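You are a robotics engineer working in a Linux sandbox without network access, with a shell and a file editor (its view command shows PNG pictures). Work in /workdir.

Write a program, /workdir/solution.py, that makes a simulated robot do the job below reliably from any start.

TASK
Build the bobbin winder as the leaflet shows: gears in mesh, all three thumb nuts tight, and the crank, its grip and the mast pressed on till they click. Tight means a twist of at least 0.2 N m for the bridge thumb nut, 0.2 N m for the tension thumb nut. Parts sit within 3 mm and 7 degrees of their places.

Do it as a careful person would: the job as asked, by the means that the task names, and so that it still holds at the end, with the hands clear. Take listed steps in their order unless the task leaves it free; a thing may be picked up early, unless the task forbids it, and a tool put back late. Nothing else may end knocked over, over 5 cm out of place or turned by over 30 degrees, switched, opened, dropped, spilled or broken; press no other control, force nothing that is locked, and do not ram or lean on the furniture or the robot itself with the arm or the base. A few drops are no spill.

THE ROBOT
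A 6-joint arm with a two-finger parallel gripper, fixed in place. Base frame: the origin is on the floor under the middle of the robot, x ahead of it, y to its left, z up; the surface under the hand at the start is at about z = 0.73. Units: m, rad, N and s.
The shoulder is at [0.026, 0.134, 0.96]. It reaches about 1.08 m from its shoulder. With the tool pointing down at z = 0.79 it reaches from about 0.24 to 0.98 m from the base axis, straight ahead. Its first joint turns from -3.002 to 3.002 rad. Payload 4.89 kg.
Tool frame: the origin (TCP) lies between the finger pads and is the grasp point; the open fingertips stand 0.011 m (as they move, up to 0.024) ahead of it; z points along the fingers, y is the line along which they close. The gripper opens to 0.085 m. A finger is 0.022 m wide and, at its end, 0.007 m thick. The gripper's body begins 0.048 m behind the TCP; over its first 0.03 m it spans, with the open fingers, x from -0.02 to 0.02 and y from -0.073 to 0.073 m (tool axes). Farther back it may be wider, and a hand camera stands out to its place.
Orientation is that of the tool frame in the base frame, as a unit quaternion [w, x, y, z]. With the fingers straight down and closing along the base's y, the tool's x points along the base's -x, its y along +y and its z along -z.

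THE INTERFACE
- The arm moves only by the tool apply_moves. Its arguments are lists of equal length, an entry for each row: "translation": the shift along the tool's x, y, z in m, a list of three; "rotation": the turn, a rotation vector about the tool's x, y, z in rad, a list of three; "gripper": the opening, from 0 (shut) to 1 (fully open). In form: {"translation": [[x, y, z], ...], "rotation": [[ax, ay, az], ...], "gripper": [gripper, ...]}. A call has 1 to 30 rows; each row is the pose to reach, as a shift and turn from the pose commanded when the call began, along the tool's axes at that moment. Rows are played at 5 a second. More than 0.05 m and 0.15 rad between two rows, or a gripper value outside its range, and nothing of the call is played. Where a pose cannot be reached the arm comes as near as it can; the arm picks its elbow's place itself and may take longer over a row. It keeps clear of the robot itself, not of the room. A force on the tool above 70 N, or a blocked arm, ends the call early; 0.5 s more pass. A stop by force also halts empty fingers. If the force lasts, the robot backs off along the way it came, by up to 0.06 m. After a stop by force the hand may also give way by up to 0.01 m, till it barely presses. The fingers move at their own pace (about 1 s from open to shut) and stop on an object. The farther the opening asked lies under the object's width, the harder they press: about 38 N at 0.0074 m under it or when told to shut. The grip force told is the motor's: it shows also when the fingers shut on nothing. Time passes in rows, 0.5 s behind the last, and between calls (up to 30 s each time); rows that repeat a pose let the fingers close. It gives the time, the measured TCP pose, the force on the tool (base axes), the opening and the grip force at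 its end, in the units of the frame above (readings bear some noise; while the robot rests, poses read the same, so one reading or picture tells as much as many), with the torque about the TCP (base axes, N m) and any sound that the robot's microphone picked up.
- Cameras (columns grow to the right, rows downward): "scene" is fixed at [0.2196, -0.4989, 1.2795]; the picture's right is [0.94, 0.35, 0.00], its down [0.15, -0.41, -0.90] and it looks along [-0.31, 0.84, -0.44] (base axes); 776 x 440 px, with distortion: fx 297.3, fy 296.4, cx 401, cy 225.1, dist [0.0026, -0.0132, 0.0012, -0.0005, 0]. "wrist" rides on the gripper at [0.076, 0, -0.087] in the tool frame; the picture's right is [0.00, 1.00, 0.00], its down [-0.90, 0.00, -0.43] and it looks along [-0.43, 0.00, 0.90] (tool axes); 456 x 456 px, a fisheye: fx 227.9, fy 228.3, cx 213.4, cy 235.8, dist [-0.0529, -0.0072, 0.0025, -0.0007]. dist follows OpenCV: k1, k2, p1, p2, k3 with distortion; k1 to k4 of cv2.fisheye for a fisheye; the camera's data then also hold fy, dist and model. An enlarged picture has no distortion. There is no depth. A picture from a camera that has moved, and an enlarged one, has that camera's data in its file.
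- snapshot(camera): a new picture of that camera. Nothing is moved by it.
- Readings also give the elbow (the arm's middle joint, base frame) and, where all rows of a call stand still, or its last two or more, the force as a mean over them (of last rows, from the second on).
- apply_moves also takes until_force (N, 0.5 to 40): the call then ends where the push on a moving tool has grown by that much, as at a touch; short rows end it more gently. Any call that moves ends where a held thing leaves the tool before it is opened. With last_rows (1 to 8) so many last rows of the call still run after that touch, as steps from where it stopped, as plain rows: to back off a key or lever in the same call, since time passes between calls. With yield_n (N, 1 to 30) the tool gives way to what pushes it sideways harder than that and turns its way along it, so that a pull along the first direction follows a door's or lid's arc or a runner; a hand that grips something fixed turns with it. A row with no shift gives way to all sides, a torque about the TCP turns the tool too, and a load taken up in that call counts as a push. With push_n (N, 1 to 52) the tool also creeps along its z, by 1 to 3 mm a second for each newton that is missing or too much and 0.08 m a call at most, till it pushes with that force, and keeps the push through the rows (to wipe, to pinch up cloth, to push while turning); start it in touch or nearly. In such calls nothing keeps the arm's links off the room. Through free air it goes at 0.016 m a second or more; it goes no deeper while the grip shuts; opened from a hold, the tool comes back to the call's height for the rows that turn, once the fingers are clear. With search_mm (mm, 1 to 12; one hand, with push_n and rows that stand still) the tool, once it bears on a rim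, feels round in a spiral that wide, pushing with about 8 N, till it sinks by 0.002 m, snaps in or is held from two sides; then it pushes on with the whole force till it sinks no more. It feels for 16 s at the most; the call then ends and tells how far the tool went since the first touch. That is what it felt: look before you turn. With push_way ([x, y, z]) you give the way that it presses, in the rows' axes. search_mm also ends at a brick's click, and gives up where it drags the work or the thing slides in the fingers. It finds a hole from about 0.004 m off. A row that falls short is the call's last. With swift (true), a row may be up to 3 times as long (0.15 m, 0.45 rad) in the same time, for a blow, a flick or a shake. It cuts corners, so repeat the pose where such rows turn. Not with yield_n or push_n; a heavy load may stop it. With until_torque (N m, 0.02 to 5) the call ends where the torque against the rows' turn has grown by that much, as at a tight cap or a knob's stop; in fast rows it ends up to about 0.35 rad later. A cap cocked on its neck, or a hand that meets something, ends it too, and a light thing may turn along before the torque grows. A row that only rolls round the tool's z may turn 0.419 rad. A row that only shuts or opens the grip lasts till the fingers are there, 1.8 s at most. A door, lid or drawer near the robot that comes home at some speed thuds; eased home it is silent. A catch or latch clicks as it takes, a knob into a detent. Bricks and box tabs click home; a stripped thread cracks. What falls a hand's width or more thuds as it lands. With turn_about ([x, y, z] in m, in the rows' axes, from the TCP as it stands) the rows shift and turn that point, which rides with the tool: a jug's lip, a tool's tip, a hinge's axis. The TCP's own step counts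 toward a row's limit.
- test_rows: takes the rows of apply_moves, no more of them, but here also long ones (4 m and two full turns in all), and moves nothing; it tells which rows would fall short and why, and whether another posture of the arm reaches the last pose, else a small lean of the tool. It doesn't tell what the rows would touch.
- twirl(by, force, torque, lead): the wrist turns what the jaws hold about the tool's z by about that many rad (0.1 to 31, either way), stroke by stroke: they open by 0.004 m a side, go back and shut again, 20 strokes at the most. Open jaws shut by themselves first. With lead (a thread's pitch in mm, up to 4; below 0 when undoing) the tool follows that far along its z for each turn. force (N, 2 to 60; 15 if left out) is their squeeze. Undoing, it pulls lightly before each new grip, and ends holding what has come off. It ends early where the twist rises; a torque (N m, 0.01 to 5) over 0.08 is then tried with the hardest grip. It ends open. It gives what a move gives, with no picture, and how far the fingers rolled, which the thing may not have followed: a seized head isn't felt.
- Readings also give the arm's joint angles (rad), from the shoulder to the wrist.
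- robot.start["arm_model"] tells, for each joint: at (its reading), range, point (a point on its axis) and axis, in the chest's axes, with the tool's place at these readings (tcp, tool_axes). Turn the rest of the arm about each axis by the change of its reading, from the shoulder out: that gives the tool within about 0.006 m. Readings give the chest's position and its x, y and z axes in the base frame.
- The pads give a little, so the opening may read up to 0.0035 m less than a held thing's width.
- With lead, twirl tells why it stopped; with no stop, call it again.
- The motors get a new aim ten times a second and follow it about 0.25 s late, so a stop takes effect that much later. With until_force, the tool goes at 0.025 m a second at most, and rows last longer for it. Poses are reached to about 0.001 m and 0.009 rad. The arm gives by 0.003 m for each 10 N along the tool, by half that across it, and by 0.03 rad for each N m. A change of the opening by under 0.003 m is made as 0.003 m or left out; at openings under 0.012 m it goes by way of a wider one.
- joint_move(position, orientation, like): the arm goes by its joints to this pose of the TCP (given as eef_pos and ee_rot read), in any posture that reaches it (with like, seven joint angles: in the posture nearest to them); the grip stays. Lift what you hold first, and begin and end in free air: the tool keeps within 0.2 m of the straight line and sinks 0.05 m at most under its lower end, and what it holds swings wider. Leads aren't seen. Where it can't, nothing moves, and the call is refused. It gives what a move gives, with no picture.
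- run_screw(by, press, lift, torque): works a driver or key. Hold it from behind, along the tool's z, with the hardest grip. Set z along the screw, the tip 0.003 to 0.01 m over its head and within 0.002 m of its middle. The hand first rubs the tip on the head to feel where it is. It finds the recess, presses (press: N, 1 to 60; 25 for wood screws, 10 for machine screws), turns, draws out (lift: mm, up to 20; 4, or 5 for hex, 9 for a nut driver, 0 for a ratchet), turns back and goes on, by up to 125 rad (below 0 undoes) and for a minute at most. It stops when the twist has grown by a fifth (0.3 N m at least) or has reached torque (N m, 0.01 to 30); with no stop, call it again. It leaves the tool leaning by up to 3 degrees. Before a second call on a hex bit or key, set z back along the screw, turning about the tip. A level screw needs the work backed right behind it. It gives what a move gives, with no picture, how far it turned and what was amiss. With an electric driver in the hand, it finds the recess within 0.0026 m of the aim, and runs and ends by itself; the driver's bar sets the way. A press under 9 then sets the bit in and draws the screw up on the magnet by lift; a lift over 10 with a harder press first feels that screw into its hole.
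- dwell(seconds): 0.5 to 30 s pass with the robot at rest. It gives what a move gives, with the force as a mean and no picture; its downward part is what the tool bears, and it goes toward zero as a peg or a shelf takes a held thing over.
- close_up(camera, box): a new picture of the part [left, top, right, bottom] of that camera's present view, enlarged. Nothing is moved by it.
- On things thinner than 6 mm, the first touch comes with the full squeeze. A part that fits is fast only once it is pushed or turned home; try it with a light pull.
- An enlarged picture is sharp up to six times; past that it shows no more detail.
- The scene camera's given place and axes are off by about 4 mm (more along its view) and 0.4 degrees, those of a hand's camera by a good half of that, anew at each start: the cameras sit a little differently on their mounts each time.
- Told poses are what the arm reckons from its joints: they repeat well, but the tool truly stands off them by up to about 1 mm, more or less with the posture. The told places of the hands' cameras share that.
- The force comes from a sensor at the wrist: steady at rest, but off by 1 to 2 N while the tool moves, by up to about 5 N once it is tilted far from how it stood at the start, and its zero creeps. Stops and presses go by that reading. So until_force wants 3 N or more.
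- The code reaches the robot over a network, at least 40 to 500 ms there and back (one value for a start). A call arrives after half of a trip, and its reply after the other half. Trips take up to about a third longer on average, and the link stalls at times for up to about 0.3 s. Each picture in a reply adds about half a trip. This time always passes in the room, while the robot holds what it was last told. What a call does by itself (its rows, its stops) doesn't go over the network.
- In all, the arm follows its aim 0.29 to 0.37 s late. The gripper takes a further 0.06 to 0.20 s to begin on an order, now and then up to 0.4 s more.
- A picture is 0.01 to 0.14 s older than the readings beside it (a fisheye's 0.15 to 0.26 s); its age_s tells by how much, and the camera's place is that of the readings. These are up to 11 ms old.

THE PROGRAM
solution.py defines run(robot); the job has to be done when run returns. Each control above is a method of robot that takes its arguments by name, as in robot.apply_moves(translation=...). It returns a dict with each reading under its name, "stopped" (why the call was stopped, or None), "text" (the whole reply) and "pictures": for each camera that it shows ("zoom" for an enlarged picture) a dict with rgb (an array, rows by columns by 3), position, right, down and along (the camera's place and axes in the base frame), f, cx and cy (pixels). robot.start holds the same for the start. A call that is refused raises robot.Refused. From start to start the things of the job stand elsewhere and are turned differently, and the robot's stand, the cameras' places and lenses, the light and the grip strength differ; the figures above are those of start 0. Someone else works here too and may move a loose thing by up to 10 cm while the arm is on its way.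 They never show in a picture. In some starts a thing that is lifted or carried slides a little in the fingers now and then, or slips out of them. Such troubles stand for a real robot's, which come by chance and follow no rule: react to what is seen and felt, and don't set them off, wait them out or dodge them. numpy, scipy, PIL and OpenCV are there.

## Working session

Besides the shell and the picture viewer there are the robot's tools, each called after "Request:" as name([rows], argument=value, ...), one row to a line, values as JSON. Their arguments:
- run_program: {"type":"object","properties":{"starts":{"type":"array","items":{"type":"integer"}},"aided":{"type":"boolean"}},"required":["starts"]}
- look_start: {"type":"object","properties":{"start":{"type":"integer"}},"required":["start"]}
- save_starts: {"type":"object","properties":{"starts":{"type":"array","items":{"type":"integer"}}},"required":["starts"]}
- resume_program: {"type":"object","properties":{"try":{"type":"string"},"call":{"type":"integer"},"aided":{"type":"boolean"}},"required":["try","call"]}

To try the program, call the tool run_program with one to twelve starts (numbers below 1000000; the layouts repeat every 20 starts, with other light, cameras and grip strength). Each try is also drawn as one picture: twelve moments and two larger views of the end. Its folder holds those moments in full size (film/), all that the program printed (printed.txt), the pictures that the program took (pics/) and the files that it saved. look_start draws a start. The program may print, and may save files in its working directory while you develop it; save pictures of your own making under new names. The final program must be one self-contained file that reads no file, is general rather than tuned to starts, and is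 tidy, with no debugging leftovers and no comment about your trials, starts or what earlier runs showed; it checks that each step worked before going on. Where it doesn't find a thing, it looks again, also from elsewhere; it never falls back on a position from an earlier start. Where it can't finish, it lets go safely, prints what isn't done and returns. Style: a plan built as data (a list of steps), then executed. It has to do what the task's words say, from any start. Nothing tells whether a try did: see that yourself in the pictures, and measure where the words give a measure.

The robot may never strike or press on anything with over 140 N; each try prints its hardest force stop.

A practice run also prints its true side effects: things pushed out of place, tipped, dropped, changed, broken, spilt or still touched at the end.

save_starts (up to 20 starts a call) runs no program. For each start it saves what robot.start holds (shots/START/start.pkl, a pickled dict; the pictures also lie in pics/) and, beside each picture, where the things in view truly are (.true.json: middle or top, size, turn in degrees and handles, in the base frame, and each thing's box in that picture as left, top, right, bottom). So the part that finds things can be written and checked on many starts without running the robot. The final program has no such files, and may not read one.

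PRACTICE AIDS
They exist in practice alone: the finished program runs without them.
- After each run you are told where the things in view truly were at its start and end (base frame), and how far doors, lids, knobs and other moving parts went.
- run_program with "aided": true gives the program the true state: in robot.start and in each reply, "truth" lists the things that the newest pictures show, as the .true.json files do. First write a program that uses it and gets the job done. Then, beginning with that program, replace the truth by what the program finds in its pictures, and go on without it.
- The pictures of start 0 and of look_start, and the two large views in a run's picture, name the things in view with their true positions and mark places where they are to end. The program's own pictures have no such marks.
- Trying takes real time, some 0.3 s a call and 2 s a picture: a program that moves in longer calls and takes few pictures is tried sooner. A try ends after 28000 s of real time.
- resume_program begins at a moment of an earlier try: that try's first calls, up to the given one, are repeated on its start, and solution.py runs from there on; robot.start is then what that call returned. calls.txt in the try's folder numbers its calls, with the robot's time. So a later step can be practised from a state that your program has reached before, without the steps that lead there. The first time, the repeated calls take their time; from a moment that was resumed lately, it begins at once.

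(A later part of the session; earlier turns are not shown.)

```bash
cd /workdir; wc -l dev/*.py solution.py; cat dev/build.sh; cat dev/build.py
```

```text
   232 dev/arm.py
   190 dev/bench.py
   802 dev/build.py
   104 dev/debug.py
    35 dev/drops.py
    21 dev/dry.py
     5 dev/ed.py
    31 dev/exp1.py
    22 dev/explib.py
   169 dev/find.py
   109 dev/fitlib.py
    48 dev/juggle.py
    32 dev/measure.py
    25 dev/mock.py
     6 dev/mont.py
     4 dev/ov.py
   149 dev/parts.py
    25 dev/stitch.py
   498 dev/vision.py
    19 dev/x1.py
  2144 solution.py
  4670 total
#!/bin/bash
# dev/build.sh [extra files] -> solution.py
cd /workdir/dev; cat vision.py parts.py find.py bench.py arm.py build.py "$@" > ../solution.py; python3 -m pyflakes ../solution.py 2>/dev/null | grep -v "imported but\|redefinition"; python3 -c "import runpy; runpy.run_path('/workdir/solution.py')"


# ----------------------------------------------------------------------------- the plan

@dataclass(frozen=True)
class Step:
    """One part and its place on a host: the base or an earlier step's part (mm, in the host's frame)."""
    name: str
    kind: Kind
    host: str
    place: tuple
    rise: float             # how far above its place the part begins to go over something
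    finish: str = 'set'     # 'set', 'screw' or 'press'
    yaw: float = 0.0        # in the base's frame
    play: float = 0.0       # how far its place may move when the host turns


def on_post(name, kind, post, z, finish='set', yaw=0.0):
    x, y, height = POSTS[post][:3]
    return Step(name, kind, 'base', (x, y, z), height - z, finish, yaw)


PLAN = [
    on_post('spindle gear', SPINDLE_GEAR, 'spindle', 0.5),
    on_post('large gear', LARGE_GEAR, 'large', 0.5),
    on_post('middle gear', MIDDLE_GEAR, 'middle', 0.5, yaw=np.pi / 18),
    on_post('left spacer', SPACER, 'left stud', 0),
    on_post('right spacer', SPACER, 'right stud', 0),
    Step('bridge', BRIDGE, 'base', (39, 0, 14), 36),
    on_post('left thumb nut', BLACK_NUT, 'left stud', 20, 'screw'),
    on_post('right thumb nut', BLACK_NUT, 'right stud', 20, 'screw'),
    Step('crank', CRANK, 'large gear', (0, 0, 40), 9, 'press'),
    Step('crank grip', GRIP, 'crank', (THROW, 0, 14), 13, 'press', play=4),
    on_post('felt', FELT, 'tension', 10),
    on_post('lower disc', DISC, 'tension', 14),
    on_post('upper disc', DISC, 'tension', 18.3),
    on_post('spring', SPRING, 'tension', 22.5),
    on_post('tension thumb nut', BRASS_NUT, 'tension', 37.5, 'screw'),
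    on_post('cone holder', HOLDER, 'cone', 0),
    Step('thread cone', CONE, 'cone holder', (0, 0, 4), 28),
    Step('bobbin', BOBBIN, 'spindle gear', (0, 0, 21.5), 16),
    on_post('thread mast', MAST, 'mast', 0, 'press'),
]
SHORT = {'set': 1.8 * MM, 'screw': 8 * MM, 'press': 4 * MM}     # how far above its place a part may stop at first
SEATED = 2.4 * MM
THREAD_PITCH, TWIST, PRESS = 1.0, 0.3, 50                       # mm, N m, N
ATTEMPTS = 8


# ----------------------------------------------------------------------------- the builder

TRAVEL_ROOM = 0.014
APPROACH = 0.035
HEAVIEST = 4.5      # N, more than any part weighs
LEVEL = np.radians(5)
GRID = np.radians(15)
# how far a pose may be off when it is fitted to a picture: three shifts (m) and three turns (rad)
STANDING = np.array([2, 2, 0.02, 1, 1, 50]) * MM
LEANING = np.array([2, 2, 3, 100, 100, 50]) * MM
GRIPPED = np.array([1, 1, 0.02, 2, 2, 50]) * MM
SLID = np.array([0.15, 1, 4, 5, 50, 50]) * MM
ON_POST = np.array([0.1, 0.1, 3, 5, 5, 50]) * MM


@dataclass
class Grasp:
    hold: Pose      # the part's pose in the tool's frame
    width: float    # of the part between the fingers
    gap: float      # the opening with which they come and go
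    cost: float


def crowding(clearances):
    """A cost for coming close to things; infinite for touching one."""
    if clearances.min() < 0.3 * MM:
        return np.inf
    return float((np.exp(-clearances / (4 * MM)) + 2 * np.exp(-clearances / MM)).sum())


def approach(tool, length=APPROACH):
    return [tool.shifted(-tool.axis * back) for back in np.arange(0, length + MM, 0.005)]


def standoff(kind):
    """How far back from its grasp the fingertips are well clear of a part."""
    _, z, depth, _ = kind.hold
    return (kind.size[2] - z + depth) * MM + 0.018


def apart(a, b):
    """How far two poses differ (m), a turn counting by what it does to a point 0.1 m off."""
    return np.linalg.norm(a.p - b.p) + 0.1 * np.linalg.norm(turn_vector(a.R.T @ b.R))


def resting(kind, hold, width):
    """The most upright axes with which a part, held so, can be put on a flat top without the hand touching it."""
    hand, tool = hand_balls(width + 0.01), hold.inverse()
    axes = turn(np.outer(np.linspace(0, 1, 25), turn_vector(swing(tool.axis, -EZ))))
    ups = axes[:, 2].T
    room = (tool.at(hand[:, :3]) @ ups - hand[:, 3:]).min(0) - (kind.shape.hull @ ups).min(0)
    return axes[np.argmax(room >= min(-2 * MM, room[-1]))]


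def jaws_on(kind, tips):
    """The fingertips' pose in a part's frame, centred on it, and the width that they find there; None if in doubt."""
    x, y, z = tips.local(kind.shape.surface).T
    inside, usual = np.minimum(11.5 * MM - np.abs(x), -z), kind.hold[3] * MM
    near, firm = y[inside > -MM], y[inside > 2.5 * MM]
    if not len(near) or z[inside > -MM].min() < -0.062 or np.ptp(near) > FULL_GAP - 0.012:
        return None
    if abs(np.ptp(near) - usual) < 1.2 * MM:
        return tips, usual
    if len(firm) and np.ptp(near) - np.ptp(firm) < 1.5 * MM:
        return tips @ Pose(EY * (near.min() + near.max()) / 2), np.ptp(near)
    return None


@cache
def pinches(kind, yaw, pitch):
    """The tool's poses in a part's frame as it comes in this way: each with the part's width, how shallow it is, and a cost."""
    x, z, depth, usual = np.array(kind.hold) * MM
    overlap, found = min(8 * MM, kind.size[2] * MM - z + depth), []
    for shallow, offset in product(np.arange(-3 * MM * (abs(pitch) > 0.6), depth + 3.4 * MM, 1.5 * MM), (0, -5 * MM, 5 * MM)):
        tips = Pose((x, 0, z), hand_axes(yaw, pitch)) @ Pose((offset, 0, depth - shallow))
        tips, width = (jaws_on(kind, tips) or (None, 0)) if pitch or yaw % np.pi else (tips, usual)
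        if tips:
            tool = tips @ Pose(-tip_reach(width) * EZ)
            tilt = Pose(R=resting(kind, tool.inverse(), width)).tilt
            cost = 8 * tilt + 5 * max(0, abs(pitch) - tilt - 1) + 2.4 * max(shallow, 0) / overlap + 120 * abs(offset)
            found.append((tool, width, shallow - depth, cost))
    return found


def grasps(part, roll):
    """The ways to take hold of a part; leaning, shallow and off-centre ones cost more, as do those that leave it tilted."""
    kind, pose = part.kind, part.pose
    if kind.period > np.pi:
        pivot = Pose(np.array([kind.hold[0], 0, kind.hold[1]]) * MM)
        levelled = pivot @ Pose(R=pose.R.T @ turn(EZ * pose.yaw)) @ pivot.inverse()
        frames = [Pose(), levelled] if LEVEL < pose.tilt < 0.7 else [Pose()]
        sides = product(frames, np.arange(0, 4, 2 if pose.tilt < 0.4 else 1) * np.pi / 2)
    else:
        first = bearing(pose.R[2]) if pose.tilt > LEVEL else -pose.yaw
        sides = [(upright((0, 0, 0), first + i * GRID), 0) for i in range(24)]
    for (frame, yaw), pitch in product(sides, np.radians(np.arange(-168, 169, 12))):
        axes = frame.R @ hand_axes(yaw, pitch)
        world = Pose(part.middle, pose.R @ axes)
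        lean = np.pi - world.tilt
        if lean < 0.9:
            cost = (lean + 2 * abs(world.R[2, 1]) + 0.08 * abs(wrist_roll(world) - roll)
                    + (2 + 0.3 * abs(pitch)) * (axes[2, 2] > -0.999))
            for (tool, width, short, awkward), room in product(pinches(kind, yaw, pitch), (10 * MM, 5 * MM)):
                if short < 0.6 * MM + 3 * MM * lean:
                    yield Grasp((frame @ tool).inverse(), width, width + room, cost + awkward + 0.4 * (room < 10 * MM))


def fingertips(tool, gap):
    return tool.at([(0, side * (gap / 2 + 4 * MM), tip_reach(gap)) for side in (-1, 1)])


def wiggle(tool, pivot, radius, sway):
    """Rows that shake the tool round its pose, sideways and about the upright through a point."""
    phases = np.linspace(0, 1, ROWS)
    turned_tools = swivelled(tool, pivot, sway * np.sin(4 * np.pi * phases))
    return [turned_tool.shifted(radius * np.sin(np.pi * phase) ** 2 * heading(7.4 * np.pi * phase))
            for turned_tool, phase in zip(turned_tools, phases)]


class Builder:
    def __init__(self, robot):
        self.arm = Arm(robot)
        self.bench = None
        self.held = None        # the part in the fingers, with its pose in the tool's frame
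        self.wanted = []
        self.last_seen = {}
        self.mishaps = np.zeros((0, 3))     # where the fingertips failed to take or to bring a part

    # ------------------------------------------------------------------------- getting about

    def clearances(self, tools, gap, without=None, held=None):
        hand = hand_balls(gap)
        if held:
            hull = held.pose.at(held.kind.shape.hull)
            hand = np.vstack([hand, np.c_[hull, np.zeros(len(hull))]])
        cloud = [np.c_[tool.at(hand[:, :3]), hand[:, 3]] for tool in tools]
        return self.bench.clearances(np.vstack(cloud + [Posture(t.p, t.axis).balls for t in tools]), without)

    def free_height(self, tool, z, gap):
        """The lowest height from z up at which the hand, with what it holds, has room to travel."""
        while z < 1.08:
            over = Pose((*tool.p[:2], z), tool.R)
            lack = TRAVEL_ROOM - min(self.clearances([over], g, held=self.held).min() for g in {self.arm.gap, gap} - {None})
            if lack < 0:
                break
            z += lack + 0.003
        return z

    def travel(self, goal, gap=None):
        """Goes across to the goal, no higher than the things on the way call for."""
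        start = self.arm.pose
        way = course(start, goal)
        if not all(map(reachable, way)):
            way = course(start, plumb(start), plumb(goal), goal)
        low = min(start.p[2], goal.p[2])
        heights = np.array([self.free_height(tool, low, gap) for tool in way])
        heights[[0, -1]] = np.maximum(heights[[0, -1]], (start.p[2], goal.p[2]))
        heights = np.minimum(np.maximum.accumulate(heights), np.maximum.accumulate(heights[::-1])[::-1])
        steps = np.abs(np.subtract.outer(np.arange(len(way)), np.arange(len(way))))
        heights = (heights - 0.012 * np.clip(steps - 2, 0, None)).max(1)
        way = [Pose((*tool.p[:2], z), tool.R) for tool, z in zip(way, heights)]
        self.arm.follow(straight(start, way[0]), way, straight(way[-1], goal), gap=gap)

    def stand_over(self, point, height, yaw):
        """Brings the camera as nearly over a point, and the hand as near to this yaw, as it can."""
        gap = self.arm.gap_order if self.held else FULL_GAP
        inward = unit((SHOULDER - point) * (1, 1, 0))
        options = [(pull * 30 + rise * 10 + abs(off), pull, rise, off) for pull in np.arange(0, 0.3, 0.03)
                   for rise in np.arange(0, 0.2, 0.03) for off in np.arange(-5, 7) * np.pi / 6]
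        for _, pull, rise, off in sorted(options):
            axes = hand_axes(yaw + off)
            tool = Pose(point + pull * inward + (height + rise) * EZ - axes @ CAMERA_MOUNT.p, axes)
            if self.bench.admits(tool) and self.clearances([tool], gap, held=self.held).min() > TRAVEL_ROOM:
                return self.travel(tool, gap)
        raise Trouble('there is no place to look from')

    def stand_beside(self, part):
        """Brings the camera to where it sees a part aslant, from another side than before."""
        yaw = bearing(-self.arm.pose.R[:, 0]) + 2.1
        self.stand_over(part.pose.p - 0.07 * heading(yaw), 0.13 + part.radius, yaw)

    def screens(self, without=None):
        tool = self.arm.pose
        return (self.bench.assembly(without) + [part.body for part in self.bench.loose if part is not without]
                + [(finger_screen(self.arm.gap), tool)] + ([(self.held.kind.shape, tool @ self.held.pose)] if self.held else []))

    # ------------------------------------------------------------------------- taking stock

    def survey(self):
        arm = self.arm
        yaw = np.pi / 4
        high = Pose(heading(yaw) * 0.55 + 1.25 * EZ, hand_axes(yaw))
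        arm.move(Pose((*arm.pose.p[:2], 1.1), arm.pose.R), high, gap=FULL_GAP)
        picture = arm.robot.snapshot(camera='wrist')['pictures']['wrist']

        def overview():
            view = View(picture, told_pose(picture), arm.balance)
            return TopView([view], heading(yaw) * 0.636 + TRAY_Z * EZ, 0.7, 0.0025, yaw - np.pi / 2)
        arm.balance = white_balance(overview())
        self.bench = Bench(overview())
        self.find_base()
        self.calibrate()
        tops = []
        for i, tray in enumerate(self.bench.trays):
            tops.append(self.scan(tray.pose.p + 0.03 * self.bench.frame.R[:, 0]))
            self.bench.trays[i] = Tray(tops[-1], patches(opened(BLUE.mask(tops[-1].image), 5))[0])
        self.bench.take_stock(tops, self.wanted)
        self.search(self.bench.frame.p, self.wanted)

    def search(self, near, kinds, least=FAIR):
        """Looks over the bench, from this point outwards, till it has seen the parts of these kinds so well."""
        bench = self.bench
        stations = [bench.front.at((x, y, 0)) for x in (0.15, 0.36) for y in np.linspace(-1, 1, 4) * (bench.spread + 0.12)]
        for centre in [near] + sorted(stations, key=lambda centre: np.linalg.norm(centre - near)):
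            if all(len(bench.stock(kind, least)) >= self.wanted.count(kind) for kind in kinds):
                return
            top = self.scan(centre * (1, 1, 0) + TRAY_Z * EZ)
            bench.review(top)
            bench.take_stock([top], self.wanted)

    def scan(self, centre):
        self.stand_over(centre, 0.42, self.bench.frame.yaw)
        return self.arm.scan(centre * (1, 1, 0) + PLATE_Z * EZ, 0.24, 3)

    def find_base(self):
        """Finds the base from above; while its posts are bare, they tell which end is which."""
        arm, bench = self.arm, self.bench
        self.stand_over(bench.base.p, 0.36, bench.frame.yaw)
        plate = bench.find_plate(arm.scan(bench.base.p, 0.28, 1))
        yaw = bench.base.yaw + wrap(plate.yaw - bench.base.yaw, np.pi)
        view = arm.look(plate.p, 0.17)
        fits = []
        for end in (0,) if bench.mounted else (0, np.pi):
            tries = [slide_search(BASE, upright(plate.p, yaw + end + off), view, (EX, EY), 0.025)
                     for off in np.radians(np.arange(-6, 6.1, 1))]
            pose = refine(BASE, max(tries, key=lambda t: t[0])[1], [view], np.array([0.005, 0.005, 0, 0, 0, 0.03]),
                          reaches=(4, 2, 1.5, 1))
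            marks = slide_search(POST_SET, pose, view, (EX, EY), 0.004)
            fits.append((marks[0], pose))
        bench.base = max(fits, key=lambda fit: fit[0])[1]
        if bench.mounted:
            self.fit_base(view, 0.01)

    def check_base(self):
< truncated lines 320-527 >
...""
        arm, bench, held = self.arm, self.bench, self.held
        hull = rest.at(held.kind.shape.hull[::3]) * (1, 1, 0)
        plan = np.vstack([hull + 0.011 * ring * heading(a) for ring in (1, 2) for a in np.arange(6) * np.pi / 3])
        rim = cv2.convexHull(plan[:, :2].astype(np.float32))[::2, 0]
        cloud = np.vstack([plan + z * EZ for z in (0.004, 0.012)])
        square = Pose((0, 0, rest.at(held.kind.shape.hull)[:, 2].max() + tip_reach(gap)), STRAIGHT_DOWN)
        shunned = np.vstack([self.mishaps, arm.pose.at(held.middle)])[:, :2]
        spots = [bench.front.at((x, y, 0)) for x in np.arange(0.06, 0.4, 0.02) for y in np.arange(-0.56, 0.57, 0.02)]
        for spot in sorted(spots, key=lambda spot: np.linalg.norm(spot - arm.pose.p) + 2 * max(0, np.hypot(*spot[:2]) - 0.75)):
            spot[2] = bench.floor(spot) or np.inf
            if (spot[2] > TRAY_Z or bench.clearances(np.array([(*spot + 0.004 * EZ, 0)])).min() < 3.5 * MM
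                    or cdist([spot[:2]], shunned).min() < 0.05):
                continue
            options = []
            for yaw in np.arange(12) * np.pi / 6:
                place = upright(spot, bench.frame.yaw + yaw)
                tool = place @ rest @ held.pose.inverse()
                if (bench.admits(tool, tool.shifted(0.1 * EZ - APPROACH * tool.axis), (place @ square).shifted(0.1 * EZ))
                        and bench.clearances(np.c_[place.at(cloud), 0 * cloud[:, 0]]).min() > 3.5 * MM
                        and all(bench.floor(place.at((*corner, 0))) == spot[2] for corner in rim)):
                    room = self.clearances(approach(tool.shifted(4 * MM * EZ)) + [tool.shifted(0.03 * EZ)], gap)
                    cost = crowding(room) + crowding(self.clearances([(place @ square).shifted(0.006 * EZ)], gap))
                    options.append((cost + 0.1 * abs(wrist_roll(tool) - wrist_roll(arm.pose)), yaw, place @ rest))
            if options and min(options)[0] < 1.6:
                return min(options)[2]
        raise Trouble(f'there is no free spot for the {held.kind.name}')

    def set_down(self):
        """Puts the held part on a free spot nearby, as upright as the hand's hold allows."""
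        arm, held = self.arm, self.held
        kind, gap = held.kind, arm.holds + 0.01
        axes = resting(kind, held.pose, arm.holds)
        hull = kind.shape.hull @ axes.T
        pose = self.free_place(Pose(-np.r_[hull[:, :2].mean(0), hull[:, 2].min()], axes), gap)
        over = (pose @ held.pose.inverse()).shifted(0.02 * EZ)
        try:
            self.travel(over)
        except Trouble:
            self.mishaps = np.vstack([self.mishaps, pose.p + 0.1 * EZ])
            raise
        arm.feel(over, -0.026 * EZ, 0.0015, 4)
        self.release(gap)
        self.bench.loose.append(Part(kind, pose, SURE))

    def release(self, gap, kind=None):
        kind = kind or self.held.kind
        self.arm.grip(gap)
        self.held = None
        self.arm.move(self.arm.pose.shifted(-self.arm.pose.axis * standoff(kind)))

    def fetch(self, step):
        """Takes a part for this step, upright and square in the fingers; None if there is none about."""
        bench, kind = self.bench, step.kind
        for least in [LIKELY] * 2 + [FAIR] * 8:
            if len(bench.stock(kind)) < self.wanted.count(kind):
                self.search(self.last_seen.get(kind, bench.frame.p), [kind], least)
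            if not bench.stock(kind):
                bench.refuted.clear()
                return None
            part = min(bench.stock(kind), key=lambda part: part.pose.tilt - part.score)
            self.last_seen[kind] = part.middle
            grasp = self.close_in(part, step)
            if grasp is None:
                if part.doubts > 1:
                    bench.loose.remove(part)
                    bench.refuted.append(part)
                continue
            self.pick(part, grasp)
            if part.pose.tilt < LEVEL and grasp.hold.tilt > np.pi - LEVEL:
                return grasp
            self.set_down()
        raise Trouble(f'the {kind.name} cannot be taken up')

    # ------------------------------------------------------------------------- mounting

    def seat(self, step):
        bench = self.bench
        host = Pose() if step.host == 'base' else bench.mounted[step.host].pose
        yaw = wrap(host.yaw, np.pi / 2) if step.kind is CRANK else step.yaw
        return bench.base @ upright(host.at(np.array(step.place) * MM), yaw)

    def fit_base(self, view, sway):
        """Follows the base by its landmarks in a view, then more finely by its posts; tells whether it is lost."""
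        bench, lost = self.bench, True
        for marks, span in ((bench.landmarks(), 0.004), (POST_SET, 0.0015)):
            screens = self.screens()[2:]
            pose = slide_search(marks, bench.base, view, (EX, EY), span, screens)[1]
            pose = refine(marks, pose, [view], np.array([MM, MM, 0, 0, 0, sway]), screens)
            if support(marks, pose, [view], screens) > 0.35:
                bench.base, lost = pose, False
        return lost and len(Trace(view, bench.landmarks(), bench.base, screens).local) > 100

    def sight_base(self, near):
        """Follows the base by what shows round a point; seeks it anew if that is not where it was."""
        arm, bench = self.arm, self.bench
        if self.fit_base(arm.look(near + 0.02 * arm.pose.R[:, 0], 0.09), 0.001):
            here = bench.base.inverse() @ arm.pose
            self.check_base()
            self.travel(bench.base @ here)

    def sight_host(self, step):
        """Measures from above where the part that takes this step's part stands, and how it is turned."""
        arm, bench = self.arm, self.bench
        host = bench.mounted[step.host]
        self.stand_over(self.seat(step).p, 0.15, bearing(-arm.pose.R[:, 0]))
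        self.sight_base(self.seat(step).p)
        kind, pose = host.kind, bench.base @ host.pose
        view = arm.look(Part(kind, pose).middle, host.radius + 0.01)
        screens = self.screens(host)
        turns = np.arange(-12, 13) * 0.035 if kind is CRANK else np.arange(4) * kind.outline_period / 4
        pose = max((slide_search(kind.shape, pose @ upright((0, 0, 0), a), view, (EX, EY), 0.001, screens)
                    for a in turns), key=lambda found: found[0])[1]
        pose = refine(kind.shape, pose, [view], STANDING, screens)
        pose = bench.base.inverse() @ (pose if kind is CRANK else oriented(kind, pose, [view], screens))
        host.pose = upright((*pose.p[:2], host.pose.p[2]), pose.yaw)

    def insert(self, step, angle):
        """Slides the held part over its post; gives how far above its place it stopped."""
        arm = self.arm

        def home():
            return self.seat(step) @ upright((0, 0, 0), angle) @ self.held.pose.inverse()

        def left():
            return arm.pose.p[2] - home().p[2]
        hover = (step.rise + 8) * MM * EZ
        short, astride = SHORT[step.finish], (step.rise - 2.5) * MM
        for attempt in range(3):
            if attempt == 2:
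                self.check_base()
            self.travel(home().shifted(hover))
            self.sight_base(self.seat(step).p)
            self.sight_held()
            arm.feel(home().shifted(hover), -hover - 3 * MM * EZ, 0.0015, 8, yield_n=2)
            if left() > astride:
                arm.push([arm.pose] * 5, 9, search_mm=4)
            if left() < astride:
                break
        else:
            raise Trouble(f'the {step.name} does not go over its post')
        sway = min(step.kind.outline_period / 2, 0.2 if step.kind.period < np.pi else 1.2 / step.kind.size[0]) or 0.1
        for force, radius in ((5, 1.2 * MM), (8, 2 * MM), (20, 0.8 * MM), (35, 0)):
            if left() > short:
                arm.push(wiggle(arm.pose, self.seat(step).p, radius, sway), force)
        return left()

    def point_crank(self, step):
        """Turns the held crank, and the gears with it, till it points along the bridge."""
        seat, gear = self.seat(step), self.bench.mounted[step.host]
        off = wrap(seat.yaw - self.bench.base.yaw)
        if abs(off) > np.radians(2):
            self.arm.follow(swivelled(self.arm.pose, seat.p, np.linspace(0, -off, 12)))
            gear.pose = upright(gear.pose.p, gear.pose.yaw - off)

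    def put_on(self, step, grasp):
        """Brings the held part to its place; gives the turn with which it went on."""
        arm = self.arm
        grasp.hold = self.held.pose
        cost, angle = self.best_placement(step, grasp, wrist_roll(arm.pose))
        if cost == np.inf:
            raise Trouble(f'there is no room to mount the {step.name}')
        arm.sounds.clear()
        try:
            if self.insert(step, angle) < SHORT[step.finish] and step.kind is CRANK:
                self.point_crank(step)
        except Trouble:
            if arm.holds or np.linalg.norm((arm.pose.p - self.seat(step).p)[:2]) > 0.02:
                raise
        self.release(grasp.gap)
        return angle

    def place(self, step):
        """Puts a step's part on its post; one that is nowhere about may have fallen onto it, and is sought there."""
        bench = self.bench
        if step.host != 'base':
            self.sight_host(step)
        grasp = self.fetch(step)
        angle = self.put_on(step, grasp) if grasp else 0.0
        bench.mounted[step.name] = Part(step.kind, bench.base.inverse() @ self.seat(step) @ upright((0, 0, 0), angle))
        self.wanted.remove(step.kind)

    def sight_mounted(self, step):
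        """The best fit of a mounted part along its post."""
        part = self.bench.mounted[step.name]
        kind, seat = part.kind, self.bench.base @ part.pose
        rise = step.rise * MM
        view = self.arm.look(Part(kind, seat).middle + rise / 2 * EZ, part.radius + 0.008 + rise / 3)
        screens = self.screens(part)
        turns = np.arange(-2, 3) * min(kind.outline_period / 5, 0.04) if kind.period else [0]
        if step.play:
            seat = slide_search(kind.shape, seat, view, (EX, EY), step.play * MM, screens)[1]
        fits = []
        for middle, span, odds in ((0, SEATED, 1.0), (rise / 2 + SEATED, rise / 2, 0.8)):
            pose = max((slide_search(kind.shape, seat @ upright(middle * EZ, a), view, [EZ], span, screens) for a in turns),
                       key=lambda found: found[0])[1]
            pose = refine(kind.shape, pose, [view], ON_POST, screens)
            fits.append(Part(kind, pose, odds * likeness(kind, pose, [view], screens)))
        return max(fits, key=lambda fit: fit.score)

    def height(self, step):
        """Looks how far above its place a part sits on its post; one that is not well on it counts as loose again."""
        bench, part = self.bench, self.bench.mounted[step.name]
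        seat = bench.base @ part.pose
        highest = SEATED if step.finish == 'set' else SHORT[step.finish] + 1.5 * MM
        for look in range(3):
            if look == 2:
                self.check_base()
            if look:
                self.stand_beside(Part(step.kind, seat))
                self.sight_base(seat.p)
            seen = self.sight_mounted(step)
            height = seen.pose.p[2] - seat.p[2]
            if seen.score > LIKELY and -SEATED < height < highest:
                part.pose = upright(part.pose.p, seen.pose.yaw - bench.base.yaw)
                return height
        del bench.mounted[step.name]
        self.wanted.append(step.kind)
        self.last_seen[step.kind] = seat.p
        bench.loose += [seen] if seen.score > LIKELY else []
        raise Trouble(f'the {step.name} is not down in its place')

    def screw(self, step, height):
        """Runs a thumb nut down its stud till the twist rises."""
        arm, kind = self.arm, step.kind
        _, z, depth, width = np.array(kind.hold) * MM
        grasp = self.seat(step).p + (z - depth + tip_reach(width) + 1.5 * MM) * EZ
        for _ in range(6):
            arm.move(Posture(grasp + max(height, 0) * EZ, -EZ).tool(wrist_roll(arm.pose)), gap=width + 0.01)
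            arm.take(arm.robot.twirl(by=31, force=15, torque=TWIST, lead=THREAD_PITCH))
            height -= arm.reply['fingers rolled'] / (2 * np.pi) * THREAD_PITCH * MM
            if arm.reply['stopped']:
                break
        tight = 'twist' in (arm.reply['stopped'] or '')
        self.release(width + 0.01, kind)
        return tight

    def press(self, step, height):
        """Presses a part home with the tips of the shut fingers; tells whether it has clicked."""
        arm, kind = self.arm, step.kind
        if not arm.sounds:
            top = self.seat(step).p + (max(height, 0) + kind.crown * MM) * EZ
            over = Posture(top + (tip_reach(0) + 0.008) * EZ, -EZ).tool(wrist_roll(arm.pose))
            back = Pose((*arm.pose.p[:2], max(arm.pose.p[2], over.p[2])), arm.pose.R)
            arm.move(back, over, gap=0)
            arm.grip(0)
            if arm.feel(over, -0.014 * EZ, 0.0015, 4):
                arm.push([arm.pose] * 10, PRESS)
            arm.move(over, back)
            arm.grip(kind.hold[3] * MM + 0.02)
        return bool(arm.sounds)

    def mount(self, step):
        if step.name not in self.bench.mounted:
            self.place(step)
        height = self.height(step)
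        if step.finish != 'set':
            if not getattr(self, step.finish)(step, height):
                raise Trouble(f'the {step.name} is not fast')
            if self.height(step) > SEATED:
                raise Trouble(f'the {step.name} is stuck above its place')

    def recover(self):
        """Gets the hand up and empty."""
        arm = self.arm
        if self.held and not arm.holds:
            self.last_seen[self.held.kind] = arm.pose.p
            self.held = None
        arm.move(arm.pose.shifted(0.03 * EZ))
        if self.held:
            self.set_down()

    def persist(self, name, work):
        """Does a piece of work, anew after each trouble; tells whether it got done."""
        for attempt in range(ATTEMPTS):
            try:
                if attempt:
                    self.recover()
                work()
                return True
            except (Trouble, self.arm.robot.Refused) as trouble:
                print(f'{name}: {trouble}')
        return False

    def withdraw(self):
        self.recover()
        self.arm.move(self.arm.pose.shifted(0.06 * EZ))

    def execute(self, plan):
        """Takes the steps in their order; gives those that are left undone."""
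        left = list(plan)
        self.wanted = [step.kind for step in plan]
        if self.persist('survey', self.survey):
            while left and self.persist(left[0].name, partial(self.mount, left[0])):
                left.pop(0)
        self.persist('withdrawal', self.withdraw)
        return left


def run(robot):
    left = Builder(robot).execute(PLAN)
    print('Not done: ' + ', '.join(step.name for step in left) if left else 'The bobbin winder is built.')
```

```bash
cd /workdir; cat dev/arm.py
```

```text
# ----------------------------------------------------------------------------- the arm

STRAIGHT_DOWN = np.diag([-1.0, 1.0, -1.0])
CAMERA_MOUNT = Pose([0.076, 0, -0.0875], turn(EY * np.radians(-25.5)) @ np.array([[0, -1, 0], [1, 0, 0], [0, 0, 1.0]]))
SHOULDER, PEDESTAL = np.array([(0.06, 0, 0.96), (0.06, 0, 0.8)])
SIDE_OFFSET, HAND_LENGTH, WRIST_LINK = 0.134, 0.242, 0.1
MAX_STRETCH, MAX_ROLL = 0.795, 2.9
FULL_GAP, PAD_GIVE = 0.085, 0.0045
ARM_GIVE = 0.38 * MM    # for each newton along the tool
STRIDE, LADEN_STRIDE, ROW_TURN, ROWS = 0.045, 0.03, 0.135, 30


def hand_axes(yaw, pitch=0.0):
    """Tool axes: fingers down and the camera behind them as seen along yaw; pitch points them back."""
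    return turn(EZ * yaw) @ STRAIGHT_DOWN @ turn(EY * pitch)


def tip_reach(gap):
    """How far the fingertips stand ahead of the TCP."""
    link = 57.15 * MM
    return 0.024 - 0.92 * (link - np.sqrt(link ** 2 - (gap / 2 - 4.9 * MM) ** 2))


def balls(low, high, radius):
    """Balls (x, y, z, radius) that fill a box; sizes in mm, result in m."""
    lines = [np.linspace(a + radius, b - radius, int(np.ceil((b - a - 2 * radius) / (1.6 * radius))) + 1)
             for a, b in zip(low, high)]
    return np.stack(np.meshgrid(*lines, [radius]), -1).reshape(-1, 4) * MM


FINGER = np.vstack([balls((-11.5, 0, -8), (11.5, 9, 0.3), 2), balls((-12, 0, -21), (12, 14, -6), 4),
                    balls((-13, 0, -44), (13, 22, -17), 7), balls((-21, -4, -78), (21, 44, -40), 12)])
HAND = np.vstack([balls((-24, -76, -102), (24, 76, -46), 16), balls((-45, -45, -135), (45, 45, -94), 18),
                  balls((-61, -22, -130), (-24, 22, -79), 8), balls((36, -26, -132), (104, 26, -72), 16),
                  balls((-50, -50, -240), (50, 50, -105), 50)])


def hand_balls(gap):
    finger = FINGER + (0, gap / 2, tip_reach(gap), 0)
    return np.vstack([finger, finger * (1, -1, 1, 1), HAND])


def finger_screen(gap):
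    """The fingers as things that hide what lies behind them."""
    inner, tip = gap / 2 / MM - 0.7, tip_reach(gap) / MM + 1
    return Shape(blocks=[((-12, min(s * inner, s * (inner + thick)), -60), (12, max(s * inner, s * (inner + thick)), end))
                         for s in (-1, 1) for thick, end in ((10, tip), (15, tip - 7), (24, tip - 20))])


class Posture:
    """How the wrist stands when the tool is at p and points along axis."""

    def __init__(self, p, axis):
        self.p, self.axis = p, axis
        self.wrist = p - HAND_LENGTH * axis
        off = self.wrist - SHOULDER
        self.radius = np.hypot(*off[:2])
        across = heading(bearing(off) + np.arccos(min(1.0, SIDE_OFFSET / self.radius)))
        self.link = unit(np.cross(axis, across))
        self.knuckle = self.wrist - WRIST_LINK * self.link
        self.forearm = self.knuckle - SIDE_OFFSET * across

    def roll(self, tool):
        return float(np.arctan2(tool.R[:, 1] @ -self.link, tool.R[:, 0] @ -self.link))

    def tool(self, roll):
        x = -np.cos(roll) * self.link - np.sin(roll) * np.cross(self.link, self.axis)
        return Pose(self.p, np.column_stack([x, np.cross(self.axis, x), self.axis]))

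    @property
    def balls(self):
        return np.c_[[self.wrist, self.knuckle, self.forearm], [0.075] * 3]


def wrist_roll(tool):
    return Posture(tool.p, tool.axis).roll(tool)


def reachable(tool):
    posture = Posture(tool.p, tool.axis)
    return (np.linalg.norm(posture.forearm - SHOULDER) < MAX_STRETCH and posture.radius > 0.23
            and np.linalg.norm(posture.forearm - PEDESTAL) > 0.27 and abs(posture.roll(tool)) < MAX_ROLL)


def between(start, goal, shares):
    """Poses on the straight way from start to goal; the wrist rolls the way that its joint allows."""
    roll, lean = wrist_roll(start), turn_vector(swing(start.axis, goal.axis))
    return [Posture(start.p + s * (goal.p - start.p), turn(s * lean) @ start.axis).tool(
        roll + s * (wrist_roll(goal) - roll)) for s in shares]


def course(*stops):
    """Poses close together on the straight ways from stop to stop."""
    way = [stops[0]]
    for a, b in zip(stops, stops[1:]):
        turns = abs(wrist_roll(b) - wrist_roll(a)) + np.linalg.norm(b.axis - a.axis)
        way += between(a, b, np.linspace(0, 1, 3 + int(np.linalg.norm(b.p - a.p) / 0.015 + turns / 0.15))[1:])
    return way


def plumb(tool):
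    return Posture(tool.p, -EZ).tool(wrist_roll(tool))


def eased(way, stride):
    """Rows along a way (poses) that speed up and slow down; stride is the longest row."""
    lengths = np.cumsum([0] + [max(np.linalg.norm(b.p - a.p) / stride, np.linalg.norm(turn_vector(a.R.T @ b.R)) / ROW_TURN)
                               for a, b in zip(way, way[1:])])
    pace = np.zeros(0)
    while pace.sum() < lengths[-1] - 0.003:
        ranks = np.arange(len(pace) + 1)
        pace = np.minimum(0.35 * (np.minimum(ranks, ranks[::-1]) + 1), 1.0)
    marks = np.interp(np.cumsum(pace) / max(pace.sum(), 1e-9) * lengths[-1], lengths, np.arange(len(way)))
    legs = np.minimum(marks.astype(int), len(way) - 2)
    return [between(way[i], way[i + 1], [mark - i])[0] for i, mark in zip(legs, marks)]


def swivelled(tool, pivot, angles):
    """The tool's poses as it is turned by these angles about the upright through a point."""
    return [upright(pivot, angle) @ tool.shifted(-pivot) for angle in angles]


def straight(start, goal):
    return between(start, goal, np.linspace(0, 1, 9))


class Arm:
    """Moves in the base frame, and pictures from the hand camera."""

    def __init__(self, robot):
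        self.robot = robot
        self.sounds = []
        self.holds = 0.0        # the width of what the fingers hold
        self.take(robot.start)
        self.lens = {k: v for k, v in robot.start['pictures']['wrist'].items() if k != 'rgb'}
        self.frame_size = np.array(robot.start['pictures']['wrist']['rgb'].shape[1::-1])
        self.mount_error = Pose()
        self.balance = np.ones(3)
        self.gap_order = FULL_GAP

    def take(self, reply):
        w, x, y, z = reply['ee_rot']
        self.pose = Pose(reply['eef_pos'], Rotation.from_quat([x, y, z, w]).as_matrix())
        self.gap = reply['finger_gap']
        self.reply = reply
        self.sounds += [reply['heard']] if reply.get('heard') else []
        if self.holds and self.gap < self.holds - PAD_GIVE:
            self.holds = 0.0
            raise Trouble('the part slipped out of the fingers')

    @property
    def camera(self):
        return self.pose @ CAMERA_MOUNT @ self.mount_error

    def play(self, poses, gap=None, **options):
        """Plays rows given as poses in the base frame; tells why they were stopped, if they were."""
        self.gap_order = self.gap_order if gap is None else float(np.clip(gap, 0, FULL_GAP))
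        origin = self.pose
        for i in range(0, len(poses), ROWS):
            steps = [origin.inverse() @ pose for pose in poses[i:i + ROWS]]
            self.take(self.robot.apply_moves(
                translation=[s.p.tolist() for s in steps], rotation=[turn_vector(s.R).tolist() for s in steps],
                gripper=[self.gap_order / FULL_GAP] * len(steps), **options))
            if self.reply['stopped']:
                return self.reply['stopped']
            if 'out of reach' in self.reply['text']:
                raise Trouble('the arm fell short of a pose')
            origin = poses[i + len(steps) - 1]
        return None

    def follow(self, *ways, gap=None, rest=2):
        """Goes along these ways through free air."""
        rows = [row for way in ways for row in eased(way, LADEN_STRIDE if self.holds else STRIDE)]
        stopped = self.play(rows + [ways[-1][-1]] * (rest if rows else 1), gap)
        if stopped:
            raise Trouble(f'the arm was stopped on its way ({stopped})')

    def move(self, *goals, **options):
        self.follow(*map(straight, [self.pose, *goals], goals), **options)

    def feel(self, start, way, pace, force, **options):
        """Goes straight from a pose nearby, at this pace (m a row); tells whether it touched something."""
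        count = int(np.ceil(np.linalg.norm(way) / pace))
        rows = [start.shifted(way * i / count) for i in range(count + 1)]
        return self.play(rows, until_force=force, **options) is not None

    def push(self, rows, force, **options):
        """Plays rows while it presses along the tool, then lets the pressure go."""
        self.play(rows, push_n=force, **options)
        self.play([self.pose.shifted(ARM_GIVE * (self.pose.axis @ self.reply['ft_force']) * self.pose.axis)] * 2)

    def grip(self, gap):
        self.holds = 0.0
        self.play([self.pose] * 2, gap)

    def clasp(self, width):
        """Closes on a thing of this width; tells whether it is there."""
        self.grip(width - 0.012)
        if -PAD_GIVE < self.gap - width < 0.002:
            self.holds = width
        return bool(self.holds)

    def picture(self, box):
        """An enlarged picture; its camera's place tells the tool's pose more finely than the readings do."""
        picture = self.robot.close_up(camera='wrist', box=[float(v) for v in box])['pictures']['zoom']
        self.pose = told_pose(picture) @ CAMERA_MOUNT.inverse()
        return View(picture, told_pose(picture) @ self.mount_error, self.balance)

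    def look(self, centre, radius):
        """An enlarged picture of the ball round a point."""
        middle = self.camera.local(centre)
        across = unit(np.cross(middle, EY))
        ring = [middle + radius * (np.cos(a) * across + np.sin(a) * unit(np.cross(middle, across)))
                for a in np.arange(8) * np.pi / 4]
        pixels = to_pixels(self.lens, np.array(ring))
        return self.picture((*np.clip(pixels.min(0), 0, self.frame_size - 20),
                             *np.clip(pixels.max(0), 20, self.frame_size)))

    def scan(self, centre, half, count):
        """A top view of the level square round a point, from count by count enlarged pictures."""
        yaw = bearing(-self.pose.R[:, 0])
        tile = np.array([(x, y, 0) for x in (-1.06, 0, 1.06) for y in (-1.06, 0, 1.06)]) * half / count
        ticks = ((np.arange(count) * 2 + 1) / count - 1) * half
        views = []
        for x in ticks:
            for y in ticks:
                pixels = to_pixels(self.lens, self.camera.local(upright(centre, yaw).at(tile + (x, y, 0))))
                views.append(self.picture((*np.clip(pixels.min(0), 0, self.frame_size - 20),
                                           *np.clip(pixels.max(0), 20, self.frame_size))))
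        return TopView(views, centre, half, half / count / (228 if count == 1 else 150), yaw)
```

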